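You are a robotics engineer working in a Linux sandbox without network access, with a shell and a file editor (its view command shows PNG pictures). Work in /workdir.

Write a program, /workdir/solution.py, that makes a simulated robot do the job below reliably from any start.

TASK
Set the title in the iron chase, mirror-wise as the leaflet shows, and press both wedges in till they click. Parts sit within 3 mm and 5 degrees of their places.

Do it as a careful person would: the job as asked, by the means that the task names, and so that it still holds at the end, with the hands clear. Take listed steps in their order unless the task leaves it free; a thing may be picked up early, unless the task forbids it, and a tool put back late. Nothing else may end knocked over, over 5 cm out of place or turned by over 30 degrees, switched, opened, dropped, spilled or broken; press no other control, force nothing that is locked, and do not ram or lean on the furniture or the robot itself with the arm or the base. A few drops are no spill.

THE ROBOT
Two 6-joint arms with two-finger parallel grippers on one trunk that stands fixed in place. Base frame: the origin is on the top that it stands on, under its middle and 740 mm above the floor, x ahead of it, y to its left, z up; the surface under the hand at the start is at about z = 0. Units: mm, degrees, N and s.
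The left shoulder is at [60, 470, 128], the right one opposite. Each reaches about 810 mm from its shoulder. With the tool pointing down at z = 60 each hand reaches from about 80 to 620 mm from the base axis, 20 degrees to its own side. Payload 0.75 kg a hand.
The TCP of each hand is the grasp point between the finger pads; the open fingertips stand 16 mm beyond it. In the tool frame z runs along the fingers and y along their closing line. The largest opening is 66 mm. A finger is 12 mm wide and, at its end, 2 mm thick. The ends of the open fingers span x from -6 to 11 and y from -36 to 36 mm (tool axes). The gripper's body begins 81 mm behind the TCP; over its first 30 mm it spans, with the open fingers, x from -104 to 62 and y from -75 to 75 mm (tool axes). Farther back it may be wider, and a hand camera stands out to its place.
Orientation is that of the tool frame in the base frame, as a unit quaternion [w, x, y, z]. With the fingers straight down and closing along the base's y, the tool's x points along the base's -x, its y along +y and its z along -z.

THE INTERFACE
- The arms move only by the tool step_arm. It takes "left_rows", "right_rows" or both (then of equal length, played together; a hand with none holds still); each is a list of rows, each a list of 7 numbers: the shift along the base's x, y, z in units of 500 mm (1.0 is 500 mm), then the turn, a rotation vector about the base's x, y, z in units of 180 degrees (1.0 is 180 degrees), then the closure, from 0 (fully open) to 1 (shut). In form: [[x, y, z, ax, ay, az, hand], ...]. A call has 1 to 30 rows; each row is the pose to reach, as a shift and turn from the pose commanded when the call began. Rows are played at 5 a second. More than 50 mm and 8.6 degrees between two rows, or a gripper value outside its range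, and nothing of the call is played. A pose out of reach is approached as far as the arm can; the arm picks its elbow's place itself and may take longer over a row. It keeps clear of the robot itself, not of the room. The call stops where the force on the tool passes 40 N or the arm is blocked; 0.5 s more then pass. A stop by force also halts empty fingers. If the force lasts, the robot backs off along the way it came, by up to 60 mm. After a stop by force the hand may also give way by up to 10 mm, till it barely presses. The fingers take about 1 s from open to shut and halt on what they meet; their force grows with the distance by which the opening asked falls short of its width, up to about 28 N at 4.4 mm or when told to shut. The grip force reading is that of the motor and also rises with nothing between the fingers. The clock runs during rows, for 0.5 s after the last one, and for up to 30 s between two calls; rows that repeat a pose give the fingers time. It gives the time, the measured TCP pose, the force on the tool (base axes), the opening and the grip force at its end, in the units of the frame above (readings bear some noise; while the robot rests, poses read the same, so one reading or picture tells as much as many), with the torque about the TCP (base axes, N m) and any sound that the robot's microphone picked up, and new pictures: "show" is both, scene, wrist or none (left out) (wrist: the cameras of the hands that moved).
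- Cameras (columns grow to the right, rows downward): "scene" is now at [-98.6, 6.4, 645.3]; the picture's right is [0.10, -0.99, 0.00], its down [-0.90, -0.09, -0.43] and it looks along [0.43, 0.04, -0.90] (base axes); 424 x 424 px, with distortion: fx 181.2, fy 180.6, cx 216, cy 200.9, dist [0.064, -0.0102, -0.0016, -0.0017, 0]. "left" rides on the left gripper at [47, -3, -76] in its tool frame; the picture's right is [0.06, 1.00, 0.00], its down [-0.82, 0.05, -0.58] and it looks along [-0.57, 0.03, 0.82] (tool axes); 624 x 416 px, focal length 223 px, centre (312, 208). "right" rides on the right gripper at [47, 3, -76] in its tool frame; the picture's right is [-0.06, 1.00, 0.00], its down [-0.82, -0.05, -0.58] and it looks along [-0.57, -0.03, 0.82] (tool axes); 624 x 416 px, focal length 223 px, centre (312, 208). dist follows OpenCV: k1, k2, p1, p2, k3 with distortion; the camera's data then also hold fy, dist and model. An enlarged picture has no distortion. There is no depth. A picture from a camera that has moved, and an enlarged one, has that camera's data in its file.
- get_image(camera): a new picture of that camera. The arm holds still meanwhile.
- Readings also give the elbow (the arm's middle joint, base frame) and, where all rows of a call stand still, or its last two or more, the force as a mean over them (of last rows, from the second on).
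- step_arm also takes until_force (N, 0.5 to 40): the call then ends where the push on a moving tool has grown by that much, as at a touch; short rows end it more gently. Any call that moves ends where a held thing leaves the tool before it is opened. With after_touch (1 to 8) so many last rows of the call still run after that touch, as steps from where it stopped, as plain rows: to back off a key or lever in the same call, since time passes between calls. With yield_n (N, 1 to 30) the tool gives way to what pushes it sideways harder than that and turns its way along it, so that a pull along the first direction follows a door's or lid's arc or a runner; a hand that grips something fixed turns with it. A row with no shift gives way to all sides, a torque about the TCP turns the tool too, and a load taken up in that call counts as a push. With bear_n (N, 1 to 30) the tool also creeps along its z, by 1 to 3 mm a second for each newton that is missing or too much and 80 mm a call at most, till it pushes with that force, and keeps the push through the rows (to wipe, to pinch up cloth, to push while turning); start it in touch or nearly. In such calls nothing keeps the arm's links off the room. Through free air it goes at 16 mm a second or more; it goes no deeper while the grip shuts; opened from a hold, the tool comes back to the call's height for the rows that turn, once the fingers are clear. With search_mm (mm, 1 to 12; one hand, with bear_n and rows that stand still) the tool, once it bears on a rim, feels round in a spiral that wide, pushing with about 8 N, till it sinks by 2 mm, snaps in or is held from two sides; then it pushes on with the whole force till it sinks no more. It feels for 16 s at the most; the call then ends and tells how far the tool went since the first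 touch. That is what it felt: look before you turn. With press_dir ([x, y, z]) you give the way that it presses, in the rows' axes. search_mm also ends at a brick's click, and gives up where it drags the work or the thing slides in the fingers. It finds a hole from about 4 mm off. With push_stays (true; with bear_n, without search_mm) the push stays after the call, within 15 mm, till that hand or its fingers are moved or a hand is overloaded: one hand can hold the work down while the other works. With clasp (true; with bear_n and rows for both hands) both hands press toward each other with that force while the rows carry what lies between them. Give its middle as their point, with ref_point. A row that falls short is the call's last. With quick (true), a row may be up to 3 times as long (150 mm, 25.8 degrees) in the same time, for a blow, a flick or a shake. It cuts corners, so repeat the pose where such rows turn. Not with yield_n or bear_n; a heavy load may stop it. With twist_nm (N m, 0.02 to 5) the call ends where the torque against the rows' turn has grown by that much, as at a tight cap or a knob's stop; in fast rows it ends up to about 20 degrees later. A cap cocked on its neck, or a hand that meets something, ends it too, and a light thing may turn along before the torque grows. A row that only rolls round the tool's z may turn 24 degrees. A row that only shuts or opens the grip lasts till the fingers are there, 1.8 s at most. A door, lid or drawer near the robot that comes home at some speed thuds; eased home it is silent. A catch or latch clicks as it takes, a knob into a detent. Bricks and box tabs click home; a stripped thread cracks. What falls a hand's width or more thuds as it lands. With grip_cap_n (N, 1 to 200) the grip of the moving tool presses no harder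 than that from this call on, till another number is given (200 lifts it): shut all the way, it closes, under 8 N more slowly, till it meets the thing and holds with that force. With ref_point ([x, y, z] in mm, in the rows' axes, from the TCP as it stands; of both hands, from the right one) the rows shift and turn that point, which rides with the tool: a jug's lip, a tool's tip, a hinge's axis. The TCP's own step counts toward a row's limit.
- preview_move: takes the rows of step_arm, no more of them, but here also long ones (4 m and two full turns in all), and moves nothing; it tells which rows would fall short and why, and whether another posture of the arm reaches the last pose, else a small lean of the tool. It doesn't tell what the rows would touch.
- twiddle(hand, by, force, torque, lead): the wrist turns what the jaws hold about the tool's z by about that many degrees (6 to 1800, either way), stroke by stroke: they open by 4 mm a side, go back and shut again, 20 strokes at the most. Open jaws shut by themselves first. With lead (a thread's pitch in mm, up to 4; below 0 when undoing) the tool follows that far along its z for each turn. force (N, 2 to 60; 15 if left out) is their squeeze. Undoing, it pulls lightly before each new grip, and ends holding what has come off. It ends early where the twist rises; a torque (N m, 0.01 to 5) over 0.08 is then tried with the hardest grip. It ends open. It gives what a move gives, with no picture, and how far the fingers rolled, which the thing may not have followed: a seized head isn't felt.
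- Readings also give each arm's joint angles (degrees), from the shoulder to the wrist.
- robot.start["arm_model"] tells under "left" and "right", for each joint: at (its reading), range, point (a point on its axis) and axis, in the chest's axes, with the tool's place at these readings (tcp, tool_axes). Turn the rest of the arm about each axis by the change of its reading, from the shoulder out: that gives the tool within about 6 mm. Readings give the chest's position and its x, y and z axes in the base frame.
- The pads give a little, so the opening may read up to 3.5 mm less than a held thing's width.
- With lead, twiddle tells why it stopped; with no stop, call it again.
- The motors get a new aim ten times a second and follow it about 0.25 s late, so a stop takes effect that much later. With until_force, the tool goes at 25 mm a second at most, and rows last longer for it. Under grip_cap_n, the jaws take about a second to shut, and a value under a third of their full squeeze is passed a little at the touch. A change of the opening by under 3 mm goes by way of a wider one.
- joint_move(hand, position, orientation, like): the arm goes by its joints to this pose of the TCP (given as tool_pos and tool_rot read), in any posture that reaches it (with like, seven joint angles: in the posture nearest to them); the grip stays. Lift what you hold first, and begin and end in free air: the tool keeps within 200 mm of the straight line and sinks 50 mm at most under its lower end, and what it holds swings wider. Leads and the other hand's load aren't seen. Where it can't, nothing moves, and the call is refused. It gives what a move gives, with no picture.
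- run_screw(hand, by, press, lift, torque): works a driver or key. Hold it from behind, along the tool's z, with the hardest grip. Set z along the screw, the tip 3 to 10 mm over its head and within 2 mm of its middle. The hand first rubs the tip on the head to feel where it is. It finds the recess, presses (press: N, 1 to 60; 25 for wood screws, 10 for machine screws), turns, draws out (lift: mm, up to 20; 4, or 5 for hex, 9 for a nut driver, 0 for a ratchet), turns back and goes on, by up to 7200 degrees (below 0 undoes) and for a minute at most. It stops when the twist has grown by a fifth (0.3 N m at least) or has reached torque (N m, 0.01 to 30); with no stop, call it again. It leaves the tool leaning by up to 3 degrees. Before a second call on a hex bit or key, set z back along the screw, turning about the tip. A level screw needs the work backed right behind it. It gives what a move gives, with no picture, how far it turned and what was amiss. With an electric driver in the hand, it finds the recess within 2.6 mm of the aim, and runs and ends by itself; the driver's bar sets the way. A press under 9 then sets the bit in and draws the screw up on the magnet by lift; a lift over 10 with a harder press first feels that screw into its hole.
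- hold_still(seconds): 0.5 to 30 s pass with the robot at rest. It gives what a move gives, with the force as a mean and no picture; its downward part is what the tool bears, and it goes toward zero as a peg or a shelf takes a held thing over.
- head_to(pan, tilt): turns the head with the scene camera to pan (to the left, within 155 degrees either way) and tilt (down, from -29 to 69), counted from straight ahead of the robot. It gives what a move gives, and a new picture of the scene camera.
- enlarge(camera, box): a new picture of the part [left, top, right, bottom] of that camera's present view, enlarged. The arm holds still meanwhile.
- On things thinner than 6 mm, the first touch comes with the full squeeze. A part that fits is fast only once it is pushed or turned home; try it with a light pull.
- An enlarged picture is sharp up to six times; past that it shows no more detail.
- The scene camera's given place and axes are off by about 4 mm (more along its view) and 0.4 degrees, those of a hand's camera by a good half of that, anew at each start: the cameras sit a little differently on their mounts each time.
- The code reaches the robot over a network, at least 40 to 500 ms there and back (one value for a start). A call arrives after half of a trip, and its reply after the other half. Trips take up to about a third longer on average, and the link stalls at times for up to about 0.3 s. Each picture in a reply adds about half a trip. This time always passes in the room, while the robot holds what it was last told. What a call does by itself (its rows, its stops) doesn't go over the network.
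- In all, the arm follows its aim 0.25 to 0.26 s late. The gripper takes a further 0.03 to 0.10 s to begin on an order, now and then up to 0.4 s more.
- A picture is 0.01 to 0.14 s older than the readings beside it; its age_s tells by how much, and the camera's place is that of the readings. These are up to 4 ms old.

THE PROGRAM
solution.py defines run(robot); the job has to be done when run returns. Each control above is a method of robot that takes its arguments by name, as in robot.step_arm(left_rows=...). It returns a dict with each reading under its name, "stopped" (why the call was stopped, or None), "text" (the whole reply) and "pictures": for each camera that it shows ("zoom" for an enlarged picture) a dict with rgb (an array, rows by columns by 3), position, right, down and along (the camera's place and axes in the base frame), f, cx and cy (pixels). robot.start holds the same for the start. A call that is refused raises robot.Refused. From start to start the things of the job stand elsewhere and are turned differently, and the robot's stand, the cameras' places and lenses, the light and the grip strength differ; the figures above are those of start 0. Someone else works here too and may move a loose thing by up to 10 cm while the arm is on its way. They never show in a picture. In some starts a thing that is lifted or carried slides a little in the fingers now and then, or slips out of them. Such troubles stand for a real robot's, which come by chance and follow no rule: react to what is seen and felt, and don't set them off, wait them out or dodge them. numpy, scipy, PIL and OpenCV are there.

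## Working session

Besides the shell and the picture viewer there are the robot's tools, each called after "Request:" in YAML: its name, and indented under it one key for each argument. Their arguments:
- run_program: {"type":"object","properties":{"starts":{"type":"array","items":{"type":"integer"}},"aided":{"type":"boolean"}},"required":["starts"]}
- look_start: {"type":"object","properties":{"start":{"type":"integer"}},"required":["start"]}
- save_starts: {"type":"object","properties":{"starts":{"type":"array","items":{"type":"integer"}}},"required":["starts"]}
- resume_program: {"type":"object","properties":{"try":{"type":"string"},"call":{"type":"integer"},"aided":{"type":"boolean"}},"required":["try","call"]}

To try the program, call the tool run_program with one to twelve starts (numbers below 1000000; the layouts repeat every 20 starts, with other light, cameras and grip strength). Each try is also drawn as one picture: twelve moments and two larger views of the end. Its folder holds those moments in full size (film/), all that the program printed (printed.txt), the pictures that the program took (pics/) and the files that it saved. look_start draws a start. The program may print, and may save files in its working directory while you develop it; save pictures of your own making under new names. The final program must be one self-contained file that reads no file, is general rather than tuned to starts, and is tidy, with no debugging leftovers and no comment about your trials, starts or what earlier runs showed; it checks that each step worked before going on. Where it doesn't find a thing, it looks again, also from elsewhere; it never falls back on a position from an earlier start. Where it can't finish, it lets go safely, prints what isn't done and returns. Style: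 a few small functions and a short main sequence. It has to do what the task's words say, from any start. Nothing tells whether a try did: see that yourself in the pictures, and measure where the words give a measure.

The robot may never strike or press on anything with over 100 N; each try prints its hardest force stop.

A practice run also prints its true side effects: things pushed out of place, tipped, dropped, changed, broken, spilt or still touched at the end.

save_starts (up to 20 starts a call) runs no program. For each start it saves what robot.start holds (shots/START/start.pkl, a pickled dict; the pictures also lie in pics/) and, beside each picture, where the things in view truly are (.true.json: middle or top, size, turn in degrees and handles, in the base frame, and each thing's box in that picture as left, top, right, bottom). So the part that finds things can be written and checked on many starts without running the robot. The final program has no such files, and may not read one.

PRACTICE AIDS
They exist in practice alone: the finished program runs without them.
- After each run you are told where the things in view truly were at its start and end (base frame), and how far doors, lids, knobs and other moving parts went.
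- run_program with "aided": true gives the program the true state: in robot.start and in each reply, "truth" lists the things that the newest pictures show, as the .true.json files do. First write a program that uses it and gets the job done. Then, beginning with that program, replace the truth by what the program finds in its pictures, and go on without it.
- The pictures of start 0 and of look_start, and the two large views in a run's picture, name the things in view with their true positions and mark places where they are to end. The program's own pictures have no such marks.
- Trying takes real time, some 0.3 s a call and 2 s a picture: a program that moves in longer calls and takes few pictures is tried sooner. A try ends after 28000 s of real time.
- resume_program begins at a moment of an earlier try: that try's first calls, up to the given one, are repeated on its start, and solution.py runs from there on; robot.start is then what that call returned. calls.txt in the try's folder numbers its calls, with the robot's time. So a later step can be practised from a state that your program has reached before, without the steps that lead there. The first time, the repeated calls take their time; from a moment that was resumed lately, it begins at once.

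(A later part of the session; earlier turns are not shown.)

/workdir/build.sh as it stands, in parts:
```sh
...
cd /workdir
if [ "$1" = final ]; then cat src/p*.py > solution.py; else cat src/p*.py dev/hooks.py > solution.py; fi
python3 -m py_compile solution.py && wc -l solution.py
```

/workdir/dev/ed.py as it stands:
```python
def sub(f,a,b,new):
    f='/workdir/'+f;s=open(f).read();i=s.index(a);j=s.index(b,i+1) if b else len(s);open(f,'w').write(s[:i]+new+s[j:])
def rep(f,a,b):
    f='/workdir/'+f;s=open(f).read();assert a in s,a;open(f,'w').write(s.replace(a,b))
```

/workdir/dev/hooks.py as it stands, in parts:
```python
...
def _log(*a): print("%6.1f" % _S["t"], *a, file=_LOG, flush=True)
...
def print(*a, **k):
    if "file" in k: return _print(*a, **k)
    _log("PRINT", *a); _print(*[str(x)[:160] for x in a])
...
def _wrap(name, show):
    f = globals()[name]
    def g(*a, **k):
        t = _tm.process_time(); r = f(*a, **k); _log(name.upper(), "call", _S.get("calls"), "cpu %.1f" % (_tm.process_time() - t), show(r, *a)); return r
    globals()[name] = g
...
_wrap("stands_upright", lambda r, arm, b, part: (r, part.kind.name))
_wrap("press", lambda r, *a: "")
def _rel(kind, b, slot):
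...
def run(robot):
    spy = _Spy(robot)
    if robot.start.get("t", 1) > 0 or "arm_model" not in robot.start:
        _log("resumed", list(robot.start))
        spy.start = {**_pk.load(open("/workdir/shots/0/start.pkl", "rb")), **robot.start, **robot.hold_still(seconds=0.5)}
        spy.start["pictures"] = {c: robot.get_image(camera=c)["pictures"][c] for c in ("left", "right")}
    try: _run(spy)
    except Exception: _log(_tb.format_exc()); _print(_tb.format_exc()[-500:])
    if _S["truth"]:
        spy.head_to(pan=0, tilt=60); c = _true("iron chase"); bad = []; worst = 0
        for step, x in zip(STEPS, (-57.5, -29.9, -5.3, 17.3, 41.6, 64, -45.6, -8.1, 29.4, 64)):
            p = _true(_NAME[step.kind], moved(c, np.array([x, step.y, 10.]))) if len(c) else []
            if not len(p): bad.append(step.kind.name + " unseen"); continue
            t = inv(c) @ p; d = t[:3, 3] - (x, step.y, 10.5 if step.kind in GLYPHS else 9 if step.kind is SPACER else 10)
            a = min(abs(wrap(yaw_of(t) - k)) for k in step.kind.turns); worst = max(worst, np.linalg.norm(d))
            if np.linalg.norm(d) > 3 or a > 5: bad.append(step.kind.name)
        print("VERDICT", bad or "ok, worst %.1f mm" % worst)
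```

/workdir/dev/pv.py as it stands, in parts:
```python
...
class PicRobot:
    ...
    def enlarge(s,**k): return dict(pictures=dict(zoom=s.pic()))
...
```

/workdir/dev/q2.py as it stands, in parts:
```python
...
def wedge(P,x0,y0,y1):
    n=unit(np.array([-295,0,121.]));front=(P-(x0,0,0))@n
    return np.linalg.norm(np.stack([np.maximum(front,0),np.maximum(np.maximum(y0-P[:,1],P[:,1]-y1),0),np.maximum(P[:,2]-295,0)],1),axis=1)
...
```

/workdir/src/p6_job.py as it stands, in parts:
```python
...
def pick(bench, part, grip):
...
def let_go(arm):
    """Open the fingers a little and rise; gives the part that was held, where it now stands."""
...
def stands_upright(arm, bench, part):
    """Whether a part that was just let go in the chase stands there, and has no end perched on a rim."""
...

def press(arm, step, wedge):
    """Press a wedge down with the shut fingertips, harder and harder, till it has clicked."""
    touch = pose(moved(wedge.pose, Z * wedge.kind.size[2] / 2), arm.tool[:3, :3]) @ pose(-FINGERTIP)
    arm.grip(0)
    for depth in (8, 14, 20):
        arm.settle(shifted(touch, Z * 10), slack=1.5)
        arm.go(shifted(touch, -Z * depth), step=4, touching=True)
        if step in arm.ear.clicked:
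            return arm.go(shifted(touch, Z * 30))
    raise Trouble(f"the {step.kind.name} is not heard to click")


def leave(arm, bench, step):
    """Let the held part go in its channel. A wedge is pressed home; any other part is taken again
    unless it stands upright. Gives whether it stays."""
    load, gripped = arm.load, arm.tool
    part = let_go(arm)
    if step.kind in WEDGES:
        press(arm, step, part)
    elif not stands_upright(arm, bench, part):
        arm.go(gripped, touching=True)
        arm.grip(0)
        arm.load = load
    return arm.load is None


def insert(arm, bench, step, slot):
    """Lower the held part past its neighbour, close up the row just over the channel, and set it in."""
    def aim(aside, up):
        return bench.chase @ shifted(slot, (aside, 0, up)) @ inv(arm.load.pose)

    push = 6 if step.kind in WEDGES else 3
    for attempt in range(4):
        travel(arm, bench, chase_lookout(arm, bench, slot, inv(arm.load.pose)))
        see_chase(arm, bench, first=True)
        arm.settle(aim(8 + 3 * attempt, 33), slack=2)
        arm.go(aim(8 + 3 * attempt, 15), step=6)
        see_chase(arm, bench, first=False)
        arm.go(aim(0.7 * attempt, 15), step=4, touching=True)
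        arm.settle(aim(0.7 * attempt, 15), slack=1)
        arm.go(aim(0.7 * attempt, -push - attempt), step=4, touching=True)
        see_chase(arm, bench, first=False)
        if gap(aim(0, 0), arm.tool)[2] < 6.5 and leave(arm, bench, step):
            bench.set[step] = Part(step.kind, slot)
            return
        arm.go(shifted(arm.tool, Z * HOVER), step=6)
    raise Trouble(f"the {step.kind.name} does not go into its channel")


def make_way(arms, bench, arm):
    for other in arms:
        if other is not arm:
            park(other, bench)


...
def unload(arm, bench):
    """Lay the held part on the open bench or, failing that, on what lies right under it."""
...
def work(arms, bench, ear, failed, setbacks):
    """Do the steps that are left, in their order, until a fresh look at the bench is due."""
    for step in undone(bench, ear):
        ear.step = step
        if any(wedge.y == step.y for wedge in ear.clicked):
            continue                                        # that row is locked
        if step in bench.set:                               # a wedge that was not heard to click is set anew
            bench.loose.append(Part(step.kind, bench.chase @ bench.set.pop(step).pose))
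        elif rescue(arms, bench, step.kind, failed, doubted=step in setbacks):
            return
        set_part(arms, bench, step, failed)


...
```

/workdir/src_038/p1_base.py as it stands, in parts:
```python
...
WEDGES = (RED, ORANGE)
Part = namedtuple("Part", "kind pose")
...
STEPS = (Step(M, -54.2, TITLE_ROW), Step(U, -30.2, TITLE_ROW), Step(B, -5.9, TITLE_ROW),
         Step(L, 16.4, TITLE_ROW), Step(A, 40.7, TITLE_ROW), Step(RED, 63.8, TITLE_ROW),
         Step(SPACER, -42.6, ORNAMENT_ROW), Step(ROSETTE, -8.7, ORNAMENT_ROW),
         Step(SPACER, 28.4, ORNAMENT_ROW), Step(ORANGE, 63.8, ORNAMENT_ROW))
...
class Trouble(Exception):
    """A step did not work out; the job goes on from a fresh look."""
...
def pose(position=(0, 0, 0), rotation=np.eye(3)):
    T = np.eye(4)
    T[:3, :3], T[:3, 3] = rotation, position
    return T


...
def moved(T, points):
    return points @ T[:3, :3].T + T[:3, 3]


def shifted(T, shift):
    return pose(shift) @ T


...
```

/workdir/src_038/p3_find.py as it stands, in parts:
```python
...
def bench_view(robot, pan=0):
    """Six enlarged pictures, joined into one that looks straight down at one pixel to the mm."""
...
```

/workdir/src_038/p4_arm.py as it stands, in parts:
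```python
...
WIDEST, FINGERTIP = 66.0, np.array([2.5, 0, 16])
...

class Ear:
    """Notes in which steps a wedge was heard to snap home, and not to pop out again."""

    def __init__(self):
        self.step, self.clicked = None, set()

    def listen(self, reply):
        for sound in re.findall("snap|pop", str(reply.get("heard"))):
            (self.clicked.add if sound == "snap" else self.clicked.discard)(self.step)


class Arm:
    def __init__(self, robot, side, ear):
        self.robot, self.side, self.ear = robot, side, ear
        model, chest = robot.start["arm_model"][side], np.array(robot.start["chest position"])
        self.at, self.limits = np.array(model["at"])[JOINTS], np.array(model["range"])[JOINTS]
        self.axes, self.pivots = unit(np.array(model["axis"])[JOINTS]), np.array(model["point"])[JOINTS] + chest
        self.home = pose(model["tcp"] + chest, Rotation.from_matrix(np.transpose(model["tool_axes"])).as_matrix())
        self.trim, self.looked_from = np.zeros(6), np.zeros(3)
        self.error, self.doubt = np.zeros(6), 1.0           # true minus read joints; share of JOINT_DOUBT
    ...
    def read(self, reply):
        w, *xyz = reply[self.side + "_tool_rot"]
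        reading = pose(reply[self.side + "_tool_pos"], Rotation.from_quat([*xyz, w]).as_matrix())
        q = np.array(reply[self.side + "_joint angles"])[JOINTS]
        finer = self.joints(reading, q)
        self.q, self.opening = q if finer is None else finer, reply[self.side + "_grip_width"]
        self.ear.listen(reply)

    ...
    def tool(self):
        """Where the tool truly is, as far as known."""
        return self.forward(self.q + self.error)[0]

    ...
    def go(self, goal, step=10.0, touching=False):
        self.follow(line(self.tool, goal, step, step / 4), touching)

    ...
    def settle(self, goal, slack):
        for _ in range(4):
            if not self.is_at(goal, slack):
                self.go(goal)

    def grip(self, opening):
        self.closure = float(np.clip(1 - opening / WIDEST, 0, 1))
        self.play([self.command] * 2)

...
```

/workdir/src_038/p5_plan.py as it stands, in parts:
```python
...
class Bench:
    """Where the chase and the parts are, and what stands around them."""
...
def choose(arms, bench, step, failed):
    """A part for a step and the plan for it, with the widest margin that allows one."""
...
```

```bash
cd /workdir; cat > solution.py <<'EOF'
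import numpy as np, time
def show(tag, r):
    keys = {k: v for k, v in r.items() if k in ("heard", "right_wrist_force", "right_tool_pos")}
    print(tag, list(keys.values()), [(t["centre"], t.get("tilt")) for t in r.get("truth", []) if "red w" in t["name"]])
def run(robot):
    show("start", robot.start)
    robot.enlarge(camera="right", box=[230, 100, 400, 230])
    o = 1 - 38 / 66
    show("open", robot.step_arm(right_rows=[[0, 0, 0, 0, 0, 0, o]] * 3))
    robot.enlarge(camera="right", box=[230, 100, 400, 230])
    show("up", robot.step_arm(right_rows=[[0, 0, z / 500, 0, 0, 0, o] for z in (10, 20, 30, 40)]))
    show("shut", robot.step_arm(right_rows=[[0, 0, 0, 0, 0, 0, 1]] * 3))
    show("down", robot.step_arm(right_rows=[[0, 0, -z / 500, 0, 0, 0, 1] for z in (10, 20, 24, 28, 32, 36, 36)]))
    show("down", robot.step_arm(right_rows=[[0, 0, -z / 500, 0, 0, 0, 1] for z in (3, 6, 6)]))
    show("up", robot.step_arm(right_rows=[[0, 0, z / 500, 0, 0, 0, 1] for z in (10, 20, 30, 40)]))
EOF
```

```text
(no output)
```

Request:
resume_program:
  try: "038_start303"
  call: 278
  aided: true

```text
start 303: the program ran to its end; ended at 340 s after 8 calls; force stops 0; side effects: none; picture: runs/039_start303/film.png
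truly, at the start (base frame, mm): iron chase middle [311.0, 13.0, 9.0], turned 96.0 degrees; letter m type middle [132.0, -142.0, 12.0], turned 107.0 degrees; letter u type middle [266.0, 266.0, 12.0], turned 156.0 degrees; letter b type middle [130.0, -278.0, 12.0], turned -94.0 degrees; letter l type middle [46.0, 209.0, 12.0], turned -103.0 degrees; letter a type middle [174.0, -38.0, 12.0], turned -105.0 degrees; rosette type middle [375.0, -279.0, 12.0], turned 61.0 degrees; wooden spacer middle [246.0, 202.0, 10.0], turned -134.0 degrees; wooden spacer middle [212.0, -144.0, 10.0], turned -43.0 degrees; red wedge middle [78.0, -213.0, 11.0], turned 147.0 degrees; orange wedge middle [223.0, 98.0, 11.0], turned -179.0 degrees; title leaflet middle [488.0, 26.0, 147.0], turned -90.0 degrees; red handle middle [305.0, -325.0, 45.0], turned -90.0 degrees; green handle middle [375.0, -325.0, 45.0], turned -90.0 degrees; blue handle middle [235.0, -325.0, 45.0], turned -90.0 degrees; white handle middle [335.0, -390.0, 45.0], turned -90.0 degrees
truly, at the end (base frame, mm): iron chase middle [311.0, 13.0, 9.0], turned 96.0 degrees; letter m type middle [293.0, -47.0, 20.0], turned 96.0 degrees; letter u type middle [291.0, -20.0, 20.0], turned 96.0 degrees; letter b type middle [288.0, 4.0, 20.0], turned 96.0 degrees; letter l type middle [286.0, 26.0, 20.0], turned 96.0 degrees; letter a type middle [283.0, 50.0, 20.0], turned 97.0 degrees; rosette type middle [375.0, -279.0, 12.0], turned 61.0 degrees; wooden spacer middle [283.0, 245.0, 10.0], turned -133.0 degrees; wooden spacer middle [212.0, -144.0, 10.0], turned -43.0 degrees; red wedge middle [280.0, 73.0, 19.0], turned 96.0 degrees; orange wedge middle [223.0, 98.0, 11.0], turned -179.0 degrees; title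 leaflet middle [488.0, 26.0, 147.0], turned -90.0 degrees; red handle middle [305.0, -325.0, 45.0], turned -90.0 degrees; blue handle middle [235.0, -325.0, 45.0], turned -90.0 degrees
start [[282.0, 69.3, 35.2], [0.1, 1.8, 4.7]] [([280.0, 73.0, 20.0], 1)]
open [[280.9, 68.7, 35.1], [-2.7, -5.9, -1.4], 'snap'] [([280.0, 73.0, 19.0], 0)]
up [[279.2, 65.3, 49.8], [0.9, 0.9, -3.8]] [([280.0, 73.0, 19.0], 0)]
shut [[280.2, 65.3, 52.0], [1.4, 4.5, -2.2]] [([280.0, 73.0, 19.0], 0)]
down [[282.2, 68.6, 46.7], [-0.7, -2.4, 14.5]] [([280.0, 73.0, 19.0], 0)]
down [[282.2, 68.5, 46.6], [-2.4, -5.6, 19.0]] [([280.0, 73.0, 19.0], 0)]
up [[281.0, 65.5, 59.8], [-3.4, -6.0, -2.0], 'pop'] [([280.0, 73.0, 19.0], 0)]
```

```bash
cd /workdir; cat > solution.py <<'EOF'
import numpy as np, time
def run(robot):
    S = dict(z=0.0)
    def mv(tag, z, c, n=1, step=4):
        d = z - S["z"]; k = int(abs(d) / step) + 1; S["z"] = z
        r = robot.step_arm(right_rows=[[0, 0, d * (i + 1) / k / 500, 0, 0, 0, c] for i in range(k)] + [[0, 0, d / 500, 0, 0, 0, c]] * n)
        print("%s%+d[%.0f %.0fN%s]" % (tag, z, r["right_tool_pos"][2], r["right_wrist_force"][2], " " + r["heard"].upper() if r.get("heard") else ""), end=" ")
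    o = 1 - 38 / 66
    def pulltest():
        mv("o", S["z"], o, 3); mv("d", 2, o); mv("grip", 2, 1, 3); mv("pull", 25, 1); mv("set", 0, 1); mv("open", 0, o, 3); mv("up", 40, o); print()
    mv("open", 0, o, 3); mv("up", 40, o); print()
    for depths in ((10, 4, -2), (10, 4, -2), (14,), (8,)):
        mv("shut", 40, 1, 3)
        for z in depths: mv("press", z, 1)
        for z in (10, 16, 22, 28, 40):
            if z > depths[-1]: mv("rel", z, 1)
        print()
        if depths == (10, 4, -2) and not S.get("again"): S["again"] = 1; continue
        pulltest()
EOF
```

```text
(no output)
```

Request:
resume_program:
  try: "038_start303"
  call: 278

```text
start 303: the program ran to its end; ended at 435 s after 54 calls; force stops 0; side effects: none; picture: runs/040_start303/film.png
truly, at the start (base frame, mm): iron chase middle [311.0, 13.0, 9.0], turned 96.0 degrees; letter m type middle [132.0, -142.0, 12.0], turned 107.0 degrees; letter u type middle [266.0, 266.0, 12.0], turned 156.0 degrees; letter b type middle [130.0, -278.0, 12.0], turned -94.0 degrees; letter l type middle [46.0, 209.0, 12.0], turned -103.0 degrees; letter a type middle [174.0, -38.0, 12.0], turned -105.0 degrees; rosette type middle [375.0, -279.0, 12.0], turned 61.0 degrees; wooden spacer middle [246.0, 202.0, 10.0], turned -134.0 degrees; wooden spacer middle [212.0, -144.0, 10.0], turned -43.0 degrees; red wedge middle [78.0, -213.0, 11.0], turned 147.0 degrees; orange wedge middle [223.0, 98.0, 11.0], turned -179.0 degrees; title leaflet middle [488.0, 26.0, 147.0], turned -90.0 degrees; red handle middle [305.0, -325.0, 45.0], turned -90.0 degrees; green handle middle [375.0, -325.0, 45.0], turned -90.0 degrees; blue handle middle [235.0, -325.0, 45.0], turned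 -90.0 degrees; white handle middle [335.0, -390.0, 45.0], turned -90.0 degrees
truly, at the end (base frame, mm): iron chase middle [311.0, 13.0, 9.0], turned 96.0 degrees; letter m type middle [293.0, -47.0, 20.0], turned 96.0 degrees; letter u type middle [291.0, -20.0, 20.0], turned 96.0 degrees; letter b type middle [288.0, 4.0, 20.0], turned 96.0 degrees; letter l type middle [286.0, 26.0, 20.0], turned 96.0 degrees; letter a type middle [283.0, 50.0, 20.0], turned 96.0 degrees; wooden spacer middle [283.0, 245.0, 10.0], turned -133.0 degrees; wooden spacer middle [212.0, -144.0, 10.0], turned -43.0 degrees; red wedge middle [280.0, 73.0, 19.0], turned 97.0 degrees; orange wedge middle [223.0, 98.0, 11.0], turned -179.0 degrees; title leaflet middle [488.0, 26.0, 147.0], turned -90.0 degrees; red handle middle [305.0, -325.0, 45.0], turned -90.0 degrees; blue handle middle [235.0, -325.0, 45.0], turned -90.0 degrees
open+0[35 0N] up+40[52 -4N] 
shut+40[53 -2N] press+10[47 12N SNAP] press+4[47 14N] press-2[47 19N] rel+10[47 4N] rel+16[46 1N] rel+22[47 -1N] rel+28[50 -2N] rel+40[58 -1N] 
shut+40[59 -2N] press+10[47 8N] press+4[46 15N] press-2[46 20N] rel+10[47 6N] rel+16[46 0N] rel+22[48 -1N] rel+28[53 -1N] rel+40[58 -2N] 
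o+40[59 -1N] d+2[35 3N] grip+2[35 3N POP] pull+25[42 -5N] set+0[35 6N SNAP] open+0[35 -0N] up+40[52 -3N] 
shut+40[54 -3N] press+14[46 8N] rel+16[46 6N] rel+22[46 0N] rel+28[46 -3N] rel+40[56 -3N] 
o+40[56 -2N] d+2[35 2N] grip+2[35 6N POP] pull+25[42 -6N] set+0[35 9N SNAP] open+0[35 -1N] up+40[50 -4N] 
shut+40[52 -3N] press+8[46 13N] rel+10[46 10N] rel+16[46 2N] rel+22[49 -2N] rel+28[52 -2N] rel+40[58 -2N] 
o+40[60 -2N] d+2[35 2N] grip+2[35 7N POP] pull+25[42 -5N] set+0[35 9N SNAP] open+0[35 0N] up+40[50 -4N]
```

```bash
cd /workdir; cat > /tmp/e.py <<'EOF'
exec(open('dev/ed.py').read())
f='src/p6_job.py'
sub(f,'def press(','def leave(','''def press(arm, step, wedge):
    """Press a wedge down with the shut fingertips, harder and harder, till it has clicked."""
    touch = pose(moved(wedge.pose, Z * wedge.kind.size[2] / 2), arm.tool[:3, :3]) @ pose(-FINGERTIP)
    for depth in (8, 14, 20):
        if step not in arm.ear.clicked:
            arm.grip(0)
            arm.settle(shifted(touch, Z * 10), slack=1.5)
            arm.go(shifted(touch, -Z * depth), step=4, touching=True)
            arm.go(shifted(touch, Z * 25), step=2)
    if step not in arm.ear.clicked:
        raise Trouble(f"the {step.kind.name} is not heard to click")


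''')
rep(f,'''        ear.step = step
''','''        ear.attend(step)
''')
sub('src/p4_arm.py','class Ear:','class Arm:','''class Ear:
    """Notes which wedges were heard to snap home, and not to pop out again."""

    def __init__(self):
        self.step, self.wedge, self.clicked = None, None, set()

    def attend(self, step):
        """Begin a step. Sounds are put down to the wedge that was worked on last."""
        self.step, self.wedge = step, step if step.kind in WEDGES else self.wedge

    def listen(self, reply):
        for sound in re.findall("snap|pop", str(self.wedge and reply.get("heard"))):
            (self.clicked.add if sound == "snap" else self.clicked.discard)(self.wedge)


''')
rep('dev/hooks.py','''        print("VERDICT", bad or "ok, worst %.1f mm" % worst)''','''        print("VERDICT", bad or "ok, worst %.1f mm" % worst, *([] if bad else _pull(spy)))
_arm0 = Arm.__init__; _ARMS = []
def _arm1(self, *a): _arm0(self, *a); _ARMS.append(self)
Arm.__init__ = _arm1
def _pull(spy):
    """practice only: a latched wedge pops when it is taken out"""
    out = []; ear = _ARMS[0].ear; _log("PULL TEST")
    try:
        b = Bench(bench_view(spy))
        for step in (STEPS[9], STEPS[5]):
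            ear.attend(step); ear.clicked.add(step); b.loose = [Part(step.kind, b.chase @ b.set.pop(step).pose)]
            part, g, slot, spot = choose(_ARMS, b, step, Counter()); make_way(_ARMS, b, g.arm); pick(b, part, g)
            out.append("latched" if step not in ear.clicked else "NOT-LATCHED"); unload(g.arm, b)
    except Exception as e: out.append(repr(e))
    return out''')
EOF
python3 /tmp/e.py; ./build.sh
```

```text
1584 solution.py
```

Request:
run_program:
  starts: [313,314,315,316,317,318,319,323]
  aided: true

```text
start 313: the program ran to its end; ended at 839 s after 612 calls; force stops 0; side effects: none; picture: runs/041_start313/film.png
truly, at the start (base frame, mm): iron chase middle [251.0, -78.0, 9.0], turned 91.0 degrees; letter m type middle [313.0, -229.0, 12.0], turned 73.0 degrees; letter u type middle [463.0, 297.0, 12.0], turned 28.0 degrees; letter b type middle [249.0, 86.0, 12.0], turned 96.0 degrees; letter l type middle [139.0, 55.0, 12.0], turned -155.0 degrees; letter a type middle [372.0, 107.0, 12.0], turned 83.0 degrees; rosette type middle [147.0, -120.0, 12.0], turned -11.0 degrees; wooden spacer middle [290.0, 294.0, 10.0], turned -103.0 degrees; wooden spacer middle [352.0, -162.0, 10.0], turned -90.0 degrees; red wedge middle [95.0, -62.0, 11.0], turned 126.0 degrees; orange wedge middle [203.0, 253.0, 11.0], turned 51.0 degrees; title leaflet middle [482.0, 0.0, 147.0], turned -90.0 degrees; red handle middle [305.0, -325.0, 45.0], turned -90.0 degrees; green handle middle [375.0, -325.0, 45.0], turned -90.0 degrees; blue handle middle [235.0, -325.0, 45.0], turned -90.0 degrees; white handle middle [335.0, -390.0, 45.0], turned -90.0 degrees
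truly, at the end (base frame, mm): iron chase middle [251.0, -78.0, 9.0], turned 91.0 degrees; letter m type middle [228.0, -136.0, 20.0], turned 91.0 degrees; letter u type middle [227.0, -109.0, 20.0], turned 91.0 degrees; letter b type middle [226.0, -85.0, 20.0], turned 91.0 degrees; letter l type middle [227.0, -62.0, 20.0], turned 92.0 degrees; letter a type middle [226.0, -38.0, 20.0], turned 92.0 degrees; rosette type middle [279.0, -86.0, 20.0], turned 1.0 degrees; wooden spacer middle [280.0, -123.0, 18.0], turned -89.0 degrees; wooden spacer middle [278.0, -49.0, 18.0], turned -89.0 degrees; red wedge middle [244.0, 77.0, 11.0], turned 0.0 degrees; orange wedge middle [144.0, 38.0, 11.0], turned 180.0 degrees; yellow handle middle [235.0, -390.0, 45.0], turned -90.0 degrees; white handle middle [335.0, -390.0, 45.0], turned -90.0 degrees; red handle middle [305.0, -325.0, 45.0], turned -90.0 degrees; blue handle middle [235.0, -325.0, 45.0], turned -90.0 degrees; ferrule middle [225.0, -460.0, 7.0], turned -90.0 degrees
Looking again: the letter U is not where it was
The title is set, and both wedges have clicked.
VERDICT ok, worst 1.8 mm latched latched

start 314: the program ran to its end; ended at 669 s after 581 calls; force stops 0; side effects: none; picture: runs/041_start314/film.png
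truly, at the start (base frame, mm): iron chase middle [320.0, 7.0, 9.0], turned -100.0 degrees; letter m type middle [286.0, -173.0, 12.0], turned 154.0 degrees; letter u type middle [294.0, 264.0, 12.0], turned -174.0 degrees; letter b type middle [112.0, -154.0, 12.0], turned -147.0 degrees; letter l type middle [244.0, 243.0, 12.0], turned -102.0 degrees; letter a type middle [120.0, 156.0, 12.0], turned -153.0 degrees; rosette type middle [350.0, -278.0, 12.0], turned -33.0 degrees; wooden spacer middle [167.0, 93.0, 10.0], turned -169.0 degrees; wooden spacer middle [113.0, -27.0, 10.0], turned 143.0 degrees; red wedge middle [201.0, -174.0, 11.0], turned -134.0 degrees; orange wedge middle [358.0, 136.0, 11.0], turned -107.0 degrees; title leaflet middle [481.0, -7.0, 147.0], turned -90.0 degrees; green handle middle [375.0, -325.0, 45.0], turned -90.0 degrees; red handle middle [305.0, -325.0, 45.0], turned -90.0 degrees; blue handle middle [235.0, -325.0, 45.0], turned -90.0 degrees; white handle middle [335.0, -390.0, 45.0], turned -90.0 degrees
truly, at the end (base frame, mm): iron chase middle [320.0, 7.0, 9.0], turned -100.0 degrees; letter m type middle [354.0, 60.0, 20.0], turned -100.0 degrees; letter u type middle [350.0, 33.0, 20.0], turned -100.0 degrees; letter b type middle [346.0, 9.0, 20.0], turned -100.0 degrees; letter l type middle [341.0, -12.0, 20.0], turned -100.0 degrees; letter a type middle [337.0, -36.0, 20.0], turned -100.0 degrees; rosette type middle [295.0, 21.0, 20.0], turned 80.0 degrees; wooden spacer middle [288.0, -17.0, 18.0], turned 80.0 degrees; wooden spacer middle [301.0, 57.0, 18.0], turned 80.0 degrees; red wedge middle [128.0, -83.0, 11.0], turned 0.0 degrees; orange wedge middle [206.0, -4.0, 11.0], turned 0.0 degrees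; red handle middle [305.0, -325.0, 45.0], turned -90.0 degrees; yellow handle middle [235.0, -390.0, 45.0], turned -90.0 degrees; green handle middle [375.0, -325.0, 45.0], turned -90.0 degrees; title leaflet middle [481.0, -7.0, 147.0], turned -90.0 degrees; white handle middle [335.0, -390.0, 45.0], turned -90.0 degrees
Looking again: the letter L is not where it was
The title is set, and both wedges have clicked.
VERDICT ok, worst 2.3 mm latched latched

start 315: the program ran to its end; ended at 516 s after 494 calls; force stops 0; side effects: none; picture: runs/041_start315/film.png
truly, at the start (base frame, mm): iron chase middle [295.0, 126.0, 9.0], turned -93.0 degrees; letter m type middle [166.0, -230.0, 12.0], turned 77.0 degrees; letter u type middle [333.0, -19.0, 12.0], turned -132.0 degrees; letter b type middle [115.0, 236.0, 12.0], turned 95.0 degrees; letter l type middle [128.0, 102.0, 12.0], turned -135.0 degrees; letter a type middle [276.0, 288.0, 12.0], turned 164.0 degrees; rosette type middle [325.0, -173.0, 12.0], turned -156.0 degrees; wooden spacer middle [338.0, 438.0, 10.0], turned -136.0 degrees; wooden spacer middle [179.0, -8.0, 10.0], turned -21.0 degrees; red wedge middle [299.0, -70.0, 11.0], turned -87.0 degrees; orange wedge middle [382.0, 54.0, 11.0], turned -25.0 degrees; red handle middle [305.0, -225.0, 45.0], turned -90.0 degrees; green handle middle [375.0, -225.0, 45.0], turned -90.0 degrees; blue handle middle [235.0, -225.0, 45.0], turned -90.0 degrees; title leaflet middle [482.0, 100.0, 147.0], turned -90.0 degrees; white handle middle [335.0, -290.0, 45.0], turned -90.0 degrees
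truly, at the end (base frame, mm): iron chase middle [295.0, 126.0, 9.0], turned -93.0 degrees; letter m type middle [322.0, 182.0, 20.0], turned -93.0 degrees; letter u type middle [321.0, 154.0, 20.0], turned -94.0 degrees; letter b type middle [319.0, 130.0, 20.0], turned -94.0 degrees; letter l type middle [318.0, 108.0, 20.0], turned -94.0 degrees; letter a type middle [316.0, 84.0, 20.0], turned -94.0 degrees; rosette type middle [268.0, 136.0, 20.0], turned -3.0 degrees; wooden spacer middle [269.0, 173.0, 18.0], turned 87.0 degrees; wooden spacer middle [265.0, 98.0, 18.0], turned -93.0 degrees; red wedge middle [315.0, 61.0, 19.0], turned -93.0 degrees; orange wedge middle [263.0, 64.0, 19.0], turned 87.0 degrees; title leaflet middle [482.0, 100.0, 147.0], turned -90.0 degrees; iron tool stand middle [310.0, -470.0, 17.0], turned -90.0 degrees; ferrule middle [225.0, -415.0, 7.0], turned -90.0 degrees; ferrule middle [225.0, -470.0, 7.0], turned -90.0 degrees; tool leaflet middle [481.0, -470.0, 147.0], turned -90.0 degrees
The title is set, and both wedges have clicked.
VERDICT ok, worst 1.2 mm Trouble('the orange wedge is not where it was')

start 316: the program ran to its end; ended at 1485 s after 889 calls; force stops 0; side effects: none; picture: runs/041_start316/film.png
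truly, at the start (base frame, mm): iron chase middle [247.0, -13.0, 9.0], turned 75.0 degrees; letter m type middle [62.0, -90.0, 12.0], turned 90.0 degrees; letter u type middle [121.0, 341.0, 12.0], turned -178.0 degrees; letter b type middle [86.0, 46.0, 12.0], turned -92.0 degrees; letter l type middle [155.0, 221.0, 12.0], turned 133.0 degrees; letter a type middle [267.0, 368.0, 12.0], turned 132.0 degrees; rosette type middle [15.0, -180.0, 12.0], turned 112.0 degrees; wooden spacer middle [300.0, 226.0, 10.0], turned 27.0 degrees; wooden spacer middle [209.0, -217.0, 10.0], turned -143.0 degrees; red wedge middle [259.0, -159.0, 11.0], turned 74.0 degrees; orange wedge middle [221.0, 244.0, 11.0], turned 67.0 degrees; title leaflet middle [425.0, 44.0, 147.0], turned -90.0 degrees; green handle middle [325.0, -275.0, 45.0], turned -90.0 degrees; red handle middle [255.0, -275.0, 45.0], turned -90.0 degrees; blue handle middle [185.0, -275.0, 45.0], turned -90.0 degrees; white handle middle [285.0, -340.0, 45.0], turned -90.0 degrees
truly, at the end (base frame, mm): iron chase middle [247.0, -13.0, 9.0], turned 75.0 degrees; letter m type middle [209.0, -62.0, 20.0], turned 75.0 degrees; letter u type middle [216.0, -36.0, 20.0], turned 75.0 degrees; letter b type middle [223.0, -13.0, 20.0], turned 75.0 degrees; letter l type middle [228.0, 9.0, 20.0], turned 75.0 degrees; letter a type middle [234.0, 32.0, 20.0], turned 75.0 degrees; rosette type middle [272.0, -29.0, 20.0], turned -105.0 degrees; wooden spacer middle [262.0, -64.0, 18.0], turned -105.0 degrees; wooden spacer middle [281.0, 7.0, 18.0], turned -105.0 degrees; red wedge middle [161.0, 119.0, 11.0], turned -1.0 degrees; orange wedge middle [138.0, -1.0, 11.0], turned -1.0 degrees; tool leaflet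 middle [432.0, -520.0, 147.0], turned -90.0 degrees; white handle middle [285.0, -340.0, 45.0], turned -90.0 degrees; iron tool stand middle [260.0, -520.0, 17.0], turned -90.0 degrees; yellow handle middle [185.0, -340.0, 45.0], turned -90.0 degrees; ferrule middle [175.0, -465.0, 7.0], turned -90.0 degrees
Looking again: the letter B is not where it was
Looking again: the left arm was stopped
Looking again: the right arm was stopped
The title is set, and both wedges have clicked.
VERDICT ok, worst 1.6 mm latched latched

start 317: the program ran to its end; ended at 663 s after 516 calls; force stops 0; side effects: none; picture: runs/041_start317/film.png
truly, at the start (base frame, mm): iron chase middle [286.0, -25.0, 9.0], turned -84.0 degrees; letter m type middle [215.0, -219.0, 12.0], turned -12.0 degrees; letter u type middle [187.0, -75.0, 12.0], turned -118.0 degrees; letter b type middle [140.0, -201.0, 12.0], turned -153.0 degrees; letter l type middle [78.0, 259.0, 12.0], turned 161.0 degrees; letter a type middle [306.0, 151.0, 12.0], turned -114.0 degrees; rosette type middle [99.0, -305.0, 12.0], turned 114.0 degrees; wooden spacer middle [218.0, 181.0, 10.0], turned -179.0 degrees; wooden spacer middle [336.0, -212.0, 10.0], turned 34.0 degrees; red wedge middle [211.0, -169.0, 11.0], turned 102.0 degrees; orange wedge middle [128.0, 31.0, 11.0], turned 126.0 degrees; title leaflet middle [459.0, 44.0, 147.0], turned -83.0 degrees; red handle middle [305.0, -325.0, 45.0], turned -90.0 degrees; green handle middle [375.0, -325.0, 45.0], turned -90.0 degrees; blue handle middle [235.0, -325.0, 45.0], turned -90.0 degrees; white handle middle [335.0, -390.0, 45.0], turned -90.0 degrees
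truly, at the end (base frame, mm): iron chase middle [286.0, -25.0, 9.0], turned -84.0 degrees; letter m type middle [304.0, 35.0, 20.0], turned -84.0 degrees; letter u type middle [307.0, 8.0, 20.0], turned -84.0 degrees; letter b type middle [309.0, -16.0, 20.0], turned -84.0 degrees; letter l type middle [311.0, -38.0, 20.0], turned -84.0 degrees; letter a type middle [313.0, -62.0, 20.0], turned -84.0 degrees; rosette type middle [257.0, -19.0, 20.0], turned -174.0 degrees; wooden spacer middle [253.0, 18.0, 18.0], turned 96.0 degrees; wooden spacer middle [261.0, -56.0, 18.0], turned 96.0 degrees; red wedge middle [181.0, -125.0, 11.0], turned 179.0 degrees; orange wedge middle [158.0, -4.0, 11.0], turned 179.0 degrees; blue handle middle [235.0, -325.0, 45.0], turned -90.0 degrees; yellow handle middle [235.0, -390.0, 45.0], turned -90.0 degrees; green handle middle [375.0, -325.0, 45.0], turned -90.0 degrees; title leaflet middle [459.0, 44.0, 147.0], turned -83.0 degrees; ferrule middle [225.0, -460.0, 7.0], turned -90.0 degrees
The title is set, and both wedges have clicked.
VERDICT ok, worst 2.3 mm latched latched

start 318: the program ran to its end; ended at 635 s after 535 calls; force stops 0; side effects: wedge short is still touched; picture: runs/041_start318/film.png
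truly, at the start (base frame, mm): iron chase middle [241.0, -23.0, 9.0], turned -2.0 degrees; letter m type middle [347.0, -121.0, 12.0], turned -114.0 degrees; letter u type middle [402.0, 334.0, 12.0], turned -163.0 degrees; letter b type middle [68.0, -128.0, 12.0], turned 73.0 degrees; letter l type middle [467.0, 265.0, 12.0], turned -92.0 degrees; letter a type middle [159.0, 265.0, 12.0], turned 171.0 degrees; rosette type middle [251.0, -177.0, 12.0], turned 72.0 degrees; wooden spacer middle [159.0, 179.0, 10.0], turned 64.0 degrees; wooden spacer middle [211.0, -221.0, 10.0], turned -179.0 degrees; red wedge middle [281.0, 87.0, 11.0], turned 7.0 degrees; orange wedge middle [252.0, 292.0, 11.0], turned -132.0 degrees; title leaflet middle [470.0, 5.0, 147.0], turned -89.0 degrees; green handle middle [375.0, -325.0, 45.0], turned -90.0 degrees; red handle middle [305.0, -325.0, 45.0], turned -90.0 degrees; blue handle middle [235.0, -325.0, 45.0], turned -90.0 degrees; white handle middle [335.0, -390.0, 45.0], turned -90.0 degrees
truly, at the end (base frame, mm): iron chase middle [241.0, -23.0, 9.0], turned -2.0 degrees; letter m type middle [185.0, 3.0, 20.0], turned -1.0 degrees; letter u type middle [212.0, 1.0, 20.0], turned -1.0 degrees; letter b type middle [236.0, 1.0, 20.0], turned -1.0 degrees; letter l type middle [258.0, 0.0, 20.0], turned -1.0 degrees; letter a type middle [284.0, -1.0, 20.0], turned -1.0 degrees; rosette type middle [232.0, -51.0, 20.0], turned -2.0 degrees; wooden spacer middle [195.0, -50.0, 18.0], turned -2.0 degrees; wooden spacer middle [269.0, -51.0, 18.0], turned 178.0 degrees; red wedge middle [305.0, -1.0, 19.0], turned -1.0 degrees; orange wedge middle [304.0, -53.0, 19.0], turned -2.0 degrees; title leaflet middle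 [470.0, 5.0, 147.0], turned -89.0 degrees; red handle middle [305.0, -325.0, 45.0], turned -90.0 degrees; green handle middle [375.0, -325.0, 45.0], turned -90.0 degrees; blue handle middle [235.0, -325.0, 45.0], turned -90.0 degrees; white handle middle [335.0, -390.0, 45.0], turned -90.0 degrees
The title is set, and both wedges have clicked.
VERDICT ok, worst 1.3 mm Trouble('the fingers missed the orange wedge')

start 319: the program ran to its end; ended at 845 s after 606 calls; force stops 0; side effects: none; picture: runs/041_start319/film.png
truly, at the start (base frame, mm): iron chase middle [333.0, 90.0, 9.0], turned -89.0 degrees; letter m type middle [197.0, 100.0, 12.0], turned -127.0 degrees; letter u type middle [92.0, 261.0, 12.0], turned -6.0 degrees; letter b type middle [307.0, -93.0, 12.0], turned 56.0 degrees; letter l type middle [239.0, 224.0, 12.0], turned 156.0 degrees; letter a type middle [143.0, 206.0, 12.0], turned 171.0 degrees; rosette type middle [475.0, -180.0, 12.0], turned 95.0 degrees; wooden spacer middle [312.0, 386.0, 10.0], turned -162.0 degrees; wooden spacer middle [153.0, -66.0, 10.0], turned -145.0 degrees; red wedge middle [354.0, -148.0, 11.0], turned -122.0 degrees; orange wedge middle [312.0, 245.0, 11.0], turned -100.0 degrees; title leaflet middle [482.0, 100.0, 147.0], turned -90.0 degrees; red handle middle [305.0, -225.0, 45.0], turned -90.0 degrees; blue handle middle [235.0, -225.0, 45.0], turned -90.0 degrees; green handle middle [375.0, -225.0, 45.0], turned -90.0 degrees; yellow handle middle [235.0, -290.0, 45.0], turned -90.0 degrees
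truly, at the end (base frame, mm): iron chase middle [333.0, 90.0, 9.0], turned -89.0 degrees; letter m type middle [357.0, 147.0, 20.0], turned -89.0 degrees; letter u type middle [356.0, 120.0, 20.0], turned -89.0 degrees; letter b type middle [357.0, 96.0, 20.0], turned -89.0 degrees; letter l type middle [357.0, 74.0, 20.0], turned -89.0 degrees; letter a type middle [358.0, 49.0, 20.0], turned -88.0 degrees; rosette type middle [305.0, 98.0, 20.0], turned 1.0 degrees; wooden spacer middle [304.0, 135.0, 18.0], turned 91.0 degrees; wooden spacer middle [305.0, 61.0, 18.0], turned 91.0 degrees; red wedge middle [122.0, -81.0, 11.0], turned -180.0 degrees; orange wedge middle [199.0, -2.0, 11.0], turned 0.0 degrees; blue handle middle [235.0, -225.0, 45.0], turned -90.0 degrees; iron tool stand middle [310.0, -470.0, 17.0], turned -90.0 degrees; red handle middle [305.0, -225.0, 45.0], turned -90.0 degrees; ferrule middle [225.0, -470.0, 7.0], turned -90.0 degrees; yellow handle middle [235.0, -290.0, 45.0], turned -90.0 degrees
The title is set, and both wedges have clicked.
VERDICT ok, worst 1.4 mm latched latched

start 323: the program ran to its end; ended at 588 s after 555 calls; force stops 0; side effects: none; picture: runs/041_start323/film.png
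truly, at the start (base frame, mm): iron chase middle [311.0, 13.0, 9.0], turned 96.0 degrees; letter m type middle [132.0, -142.0, 12.0], turned 107.0 degrees; letter u type middle [266.0, 266.0, 12.0], turned 156.0 degrees; letter b type middle [130.0, -278.0, 12.0], turned -94.0 degrees; letter l type middle [46.0, 209.0, 12.0], turned -103.0 degrees; letter a type middle [174.0, -38.0, 12.0], turned -105.0 degrees; rosette type middle [375.0, -279.0, 12.0], turned 61.0 degrees; wooden spacer middle [246.0, 202.0, 10.0], turned -134.0 degrees; wooden spacer middle [212.0, -144.0, 10.0], turned -43.0 degrees; red wedge middle [78.0, -213.0, 11.0], turned 147.0 degrees; orange wedge middle [223.0, 98.0, 11.0], turned -179.0 degrees; title leaflet middle [488.0, 26.0, 147.0], turned -90.0 degrees; red handle middle [305.0, -325.0, 45.0], turned -90.0 degrees; green handle middle [375.0, -325.0, 45.0], turned -90.0 degrees; blue handle middle [235.0, -325.0, 45.0], turned -90.0 degrees; white handle middle [335.0, -390.0, 45.0], turned -90.0 degrees
truly, at the end (base frame, mm): iron chase middle [311.0, 13.0, 9.0], turned 96.0 degrees; letter m type middle [294.0, -47.0, 20.0], turned 96.0 degrees; letter u type middle [290.0, -20.0, 20.0], turned 96.0 degrees; letter b type middle [288.0, 4.0, 20.0], turned 96.0 degrees; letter l type middle [286.0, 26.0, 20.0], turned 97.0 degrees; letter a type middle [282.0, 50.0, 20.0], turned 97.0 degrees; rosette type middle [340.0, 8.0, 20.0], turned -84.0 degrees; wooden spacer middle [344.0, -29.0, 18.0], turned 96.0 degrees; wooden spacer middle [336.0, 45.0, 18.0], turned -84.0 degrees; red wedge middle [118.0, -83.0, 11.0], turned 1.0 degrees; yellow handle middle [235.0, -390.0, 45.0], turned -90.0 degrees; white handle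 middle [335.0, -390.0, 45.0], turned -90.0 degrees; red handle middle [305.0, -325.0, 45.0], turned -90.0 degrees; blue handle middle [235.0, -325.0, 45.0], turned -90.0 degrees; ferrule middle [225.0, -460.0, 7.0], turned -90.0 degrees; ferrule middle [225.0, -515.0, 7.0], turned -90.0 degrees
The title is set, and both wedges have clicked.
VERDICT ok, worst 2.1 mm latched latched
```

```bash
cd /workdir; rm -rf src_041; cp -r src src_041; for s in 315 318; do grep -v preview runs/041_start$s/log.txt | grep -A14 "PULL TEST" | cut -c1-170; done; for s in 313 314 316 317 319 323; do echo $s $(grep -A60 "PULL TEST" runs/041_start$s/log.txt | grep "  fit" | grep -v -E "held|chase" | grep -o "sup [0-9.]*" | tr '\n' ' '); done; grep -E "PRESS|heard" runs/041_start*/log.txt | awk -F'[: ]+' '{print $1,$2,$3,$NF}' | sed 's/runs.041_start//;s/.log.txt//' | awk '{printf "%s ",($1!=p?"\n"$1:"") " " $2 ($3=="PRESS"?"P":$4); p=$1}'
```

```text
 490.6 PULL TEST
 491.7 CHOOSE call 293 cpu 1.2 ('orange wedge', 'left', 0, 0, 'margin', 8, array([260.8,  69.2]), 'direct')
 515.5   move left n 18 to [260.7  66.7  82.5] miss [ 0.  -1.7 -4.1  0.3 -0.1  0.1]  trim [-0.08, 0.25] w 34.8
 515.5   fit 94 orange wedge  sup 0.40 doubt [0.4 0.2 1.4] chg [ 1.1 -0.1  6.9 -0.4 -0.4 -0.4]
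 515.5 PRINT VERDICT ok, worst 1.2 mm Trouble('the orange wedge is not where it was')
 600.8 PULL TEST
 602.2 CHOOSE call 308 cpu 1.1 ('orange wedge', 'right', 0, 0, 'margin', 8, array([309.8, -64.7]), 'direct')
 626.5   move right n 18 to [312.3 -64.8  82.5] miss [-5.9 -0.2 -3.4 -0.2  0.1  0.1]  trim [0.62, -0.39] w 35.1
 626.5   fit 95 orange wedge  sup 0.79 doubt [0.7 0.3 1.4] chg [ 1.4  5.7 11.2  1.4 -0.5 -0.4]
 628.8   move right n 2 to [312.3 -64.1  60. ] miss [-2.  -0.6 -5.3 -0.4  0.5 -0. ]  trim [0.48, -0.47] w 35.1
 630.2   move right n 1 to [312.3 -64.1  60. ] miss [-0.7 -1.2 -3.5 -0.4  0.1  0.1]  trim [0.42, -0.54] w 35.1
 631.5   move right n 1 to [312.3 -64.1  60. ] miss [ 0.1  1.7  1.1  0.   0.1 -0.2]  trim [0.36, -0.38] w 35.1
 633.3   move right n 3 to [312.3 -64.1  38. ] miss [-0.7  0.  -0.2  0.   0.  -0.1]  trim [0.37, -0.42] w 35.1
 633.3   fit 96 orange wedge  sup 0.75 doubt [0.7 0.2 1.1] chg [ 0.4 -0.6  0.1 -0.1 -0.   0. ]
 635.2 PRINT VERDICT ok, worst 1.3 mm Trouble('the fingers missed the orange wedge')
313 sup 1.00 sup 1.00 sup 1.00 sup 1.00
314 sup 1.00 sup 1.00 sup 1.00 sup 1.00
316 sup 1.00 sup 1.00 sup 1.00 sup 1.00
317 sup 1.00 sup 1.00 sup 1.00 sup 1.00
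319 sup 0.71 sup 0.75 sup 1.00 sup 0.89
323 sup 1.00 sup 1.00 sup 1.00 sup 1.00

313 485.6'snap'}  491.2P  691.9'snap'}  697.2P  768.2'pop'}  812.3'pop'} 
314 351.7'snap'}  355.8P  551.7'snap'}  555.5P  611.5'pop'}  645.8'pop'} 
315 289.5'snap'}  292.9P  463.6'snap'}  466.8P 
316 705.3'snap'}  710.4P  1341.6'snap'}  1346.7P  1414.2'pop'}  1417.0'pop'}  1456.8'pop'} 
317 338.8'snap'}  343.4P  531.1'snap'}  535.7P  599.4'pop'}  635.0'pop'}  637.6'pop'} 
318 386.5'snap'}  391.0P  569.2'snap'}  573.0P 
319 424.1'snap'}  428.1P  704.8'snap'}  709.9P  779.2'pop'}  818.7'pop'} 
323 286.5'snap'}  289.7P  481.5'snap'}  484.9P  538.9'pop'}  567.8'pop'} 
```

```bash
cd /workdir; cat > /tmp/e.py <<'EOF'
exec(open('dev/ed.py').read())
f='src/p6_job.py'
sub(f,'def press(','def insert(','''def clicks(arm, step, wedge):
    """Whether a wedge has clicked, or does so when the shut fingertips press it harder and harder."""
    touch = pose(moved(wedge.pose, Z * wedge.kind.size[2] / 2), arm.tool[:3, :3]) @ pose(-FINGERTIP)
    for depth in (8, 14, 20):
        if step not in arm.ear.clicked:
            arm.grip(0)
            arm.settle(shifted(touch, Z * 10), slack=1.5)
            arm.go(shifted(touch, -Z * depth), step=4, touching=True)
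            arm.go(shifted(touch, Z * 25), step=2)
    return step in arm.ear.clicked


def leave(arm, bench, step):
    """Let the held part go in its channel. Gives whether it sits right; if not, it is gripped again."""
    load, gripped, width = arm.load, arm.tool, arm.opening
    part = let_go(arm)
    if clicks(arm, step, part) if step.kind in WEDGES else stands_upright(arm, bench, part):
        return True
    arm.grip(width + 9)
    arm.go(gripped, touching=True)
    arm.grip(0)
    arm.load = load
    return False


''')
rep('dev/hooks.py','_wrap("press", lambda r, *a: "")','_wrap("clicks", lambda r, *a: r)')
rep('dev/hooks.py','*([] if bad else _pull(spy))','*([] if bad or not _S.get("pull") else _pull(spy))')
EOF
python3 /tmp/e.py; cat > dev/exp_press.py <<'EOF'

# ---- practice only: be deaf to the first click of each wedge, to exercise clicks() and the regrip ----
_listen0 = Ear.listen; _DEAF = set()
def _listen1(self, reply):
    if "snap" in str(reply.get("heard")) and self.step not in _DEAF:
        _DEAF.add(self.step); _log("deaf"); return
    _listen0(self, reply)
Ear.listen = _listen1
EOF
./build.sh; cat dev/exp_press.py >> solution.py
```

```text
1582 solution.py
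```

Request:
resume_program:
  try: "038_start303"
  call: 232
  aided: true

```text
start 303: the program ran to its end; ended at 720 s after 391 calls; force stops 0; side effects: none; picture: runs/042_start303/film.png
truly, at the start (base frame, mm): iron chase middle [311.0, 13.0, 9.0], turned 96.0 degrees; letter m type middle [132.0, -142.0, 12.0], turned 107.0 degrees; letter u type middle [266.0, 266.0, 12.0], turned 156.0 degrees; letter b type middle [130.0, -278.0, 12.0], turned -94.0 degrees; letter l type middle [46.0, 209.0, 12.0], turned -103.0 degrees; letter a type middle [174.0, -38.0, 12.0], turned -105.0 degrees; rosette type middle [375.0, -279.0, 12.0], turned 61.0 degrees; wooden spacer middle [246.0, 202.0, 10.0], turned -134.0 degrees; wooden spacer middle [212.0, -144.0, 10.0], turned -43.0 degrees; red wedge middle [78.0, -213.0, 11.0], turned 147.0 degrees; orange wedge middle [223.0, 98.0, 11.0], turned -179.0 degrees; title leaflet middle [488.0, 26.0, 147.0], turned -90.0 degrees; red handle middle [305.0, -325.0, 45.0], turned -90.0 degrees; green handle middle [375.0, -325.0, 45.0], turned -90.0 degrees; blue handle middle [235.0, -325.0, 45.0], turned -90.0 degrees; white handle middle [335.0, -390.0, 45.0], turned -90.0 degrees
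truly, at the end (base frame, mm): iron chase middle [311.0, 13.0, 9.0], turned 96.0 degrees; letter m type middle [293.0, -47.0, 20.0], turned 96.0 degrees; letter u type middle [291.0, -20.0, 20.0], turned 96.0 degrees; letter b type middle [288.0, 4.0, 20.0], turned 96.0 degrees; letter l type middle [286.0, 26.0, 20.0], turned 96.0 degrees; letter a type middle [283.0, 50.0, 20.0], turned 96.0 degrees; rosette type middle [340.0, 7.0, 20.0], turned -84.0 degrees; wooden spacer middle [344.0, -30.0, 18.0], turned -84.0 degrees; wooden spacer middle [336.0, 44.0, 18.0], turned -84.0 degrees; red wedge middle [280.0, 73.0, 19.0], turned 97.0 degrees; orange wedge middle [332.0, 79.0, 19.0], turned -84.0 degrees; yellow handle middle [235.0, -390.0, 45.0], turned -90.0 degrees; white handle middle [335.0, -390.0, 45.0], turned -90.0 degrees; blue handle middle [235.0, -325.0, 45.0], turned -90.0 degrees; red handle middle [305.0, -325.0, 45.0], turned -90.0 degrees; ferrule middle [225.0, -460.0, 7.0], turned -90.0 degrees
The title is set, and both wedges have clicked.
VERDICT ok, worst 1.9 mm
```

```bash
cd /workdir; grep -E "heard|deaf|CLICKS|INSERT" runs/042_start303/log.txt | cut -c1-80; cat src/p6_job.py | sed -n '/^def holds/,$p' >/dev/null; python3 - <<'EOF'
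import ast
s=open('/workdir/solution.py').read().split('# ---- development hooks')[0]
t=ast.parse(s)
L=[(n.end_lineno-n.lineno+1,n.name) for n in ast.walk(t) if isinstance(n,ast.FunctionDef)]
print(len(L),sorted(L)[::-1][:14])
print(max(len(l) for l in s.split('\n')))
EOF
python3 -m pyflakes solution.py 2>&1 | head -5
```

```text
 347.0 REPLY step_arm None {'heard': 'snap'}
 347.0 deaf
 381.0 CLICKS call 51 cpu 0.8 False
 389.4 REPLY step_arm None {'heard': 'pop'}
 410.1 REPLY step_arm None {'heard': 'snap'}
 412.7 REPLY step_arm None {'heard': 'pop'}
 421.5 REPLY step_arm None {'heard': 'snap'}
 425.0 CLICKS call 75 cpu 0.2 True
 425.0 INSERT call 75 cpu 5.0 ('true [-0.9  0.6  0. ]', 'err', array([-0.6, -0.2
 473.8 INSERT call 103 cpu 4.3 ('true [ 0.4 -0.5  0. ]', 'err', array([-0.8, -0.
 535.8 INSERT call 135 cpu 2.4 ('true [ 1.7 -0.2  0.5]', 'err', array([-0.7, -0.
 588.8 INSERT call 164 cpu 2.7 ('true [-0.2  0.1  0. ]', 'err', array([-0.7, -0.
 639.0 REPLY step_arm None {'heard': 'snap'}
 639.0 deaf
 670.3 CLICKS call 203 cpu 0.6 False
 677.9 REPLY step_arm None {'heard': 'pop'}
 691.7 REPLY step_arm None {'heard': 'snap'}
 697.0 CLICKS call 219 cpu 0.0 True
 697.0 INSERT call 219 cpu 5.3 ('true [-0.4  0.5  0. ]', 'err', array([-1.1, -0.
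148 [(29, 'fit_from'), (23, 'find_parts'), (23, 'edge_profiles'), (21, 'insert'), (20, 'travel'), (20, 'standing_heights'), (20, 'run'), (20, 'rescue'), (20, 'pick'), (20, 'chase_edges'), (19, 'find_chase'), (18, 'locate'), (17, 'plan_rescue'), (17, 'examine')]
120
python3.13: No module named pyflakes
```

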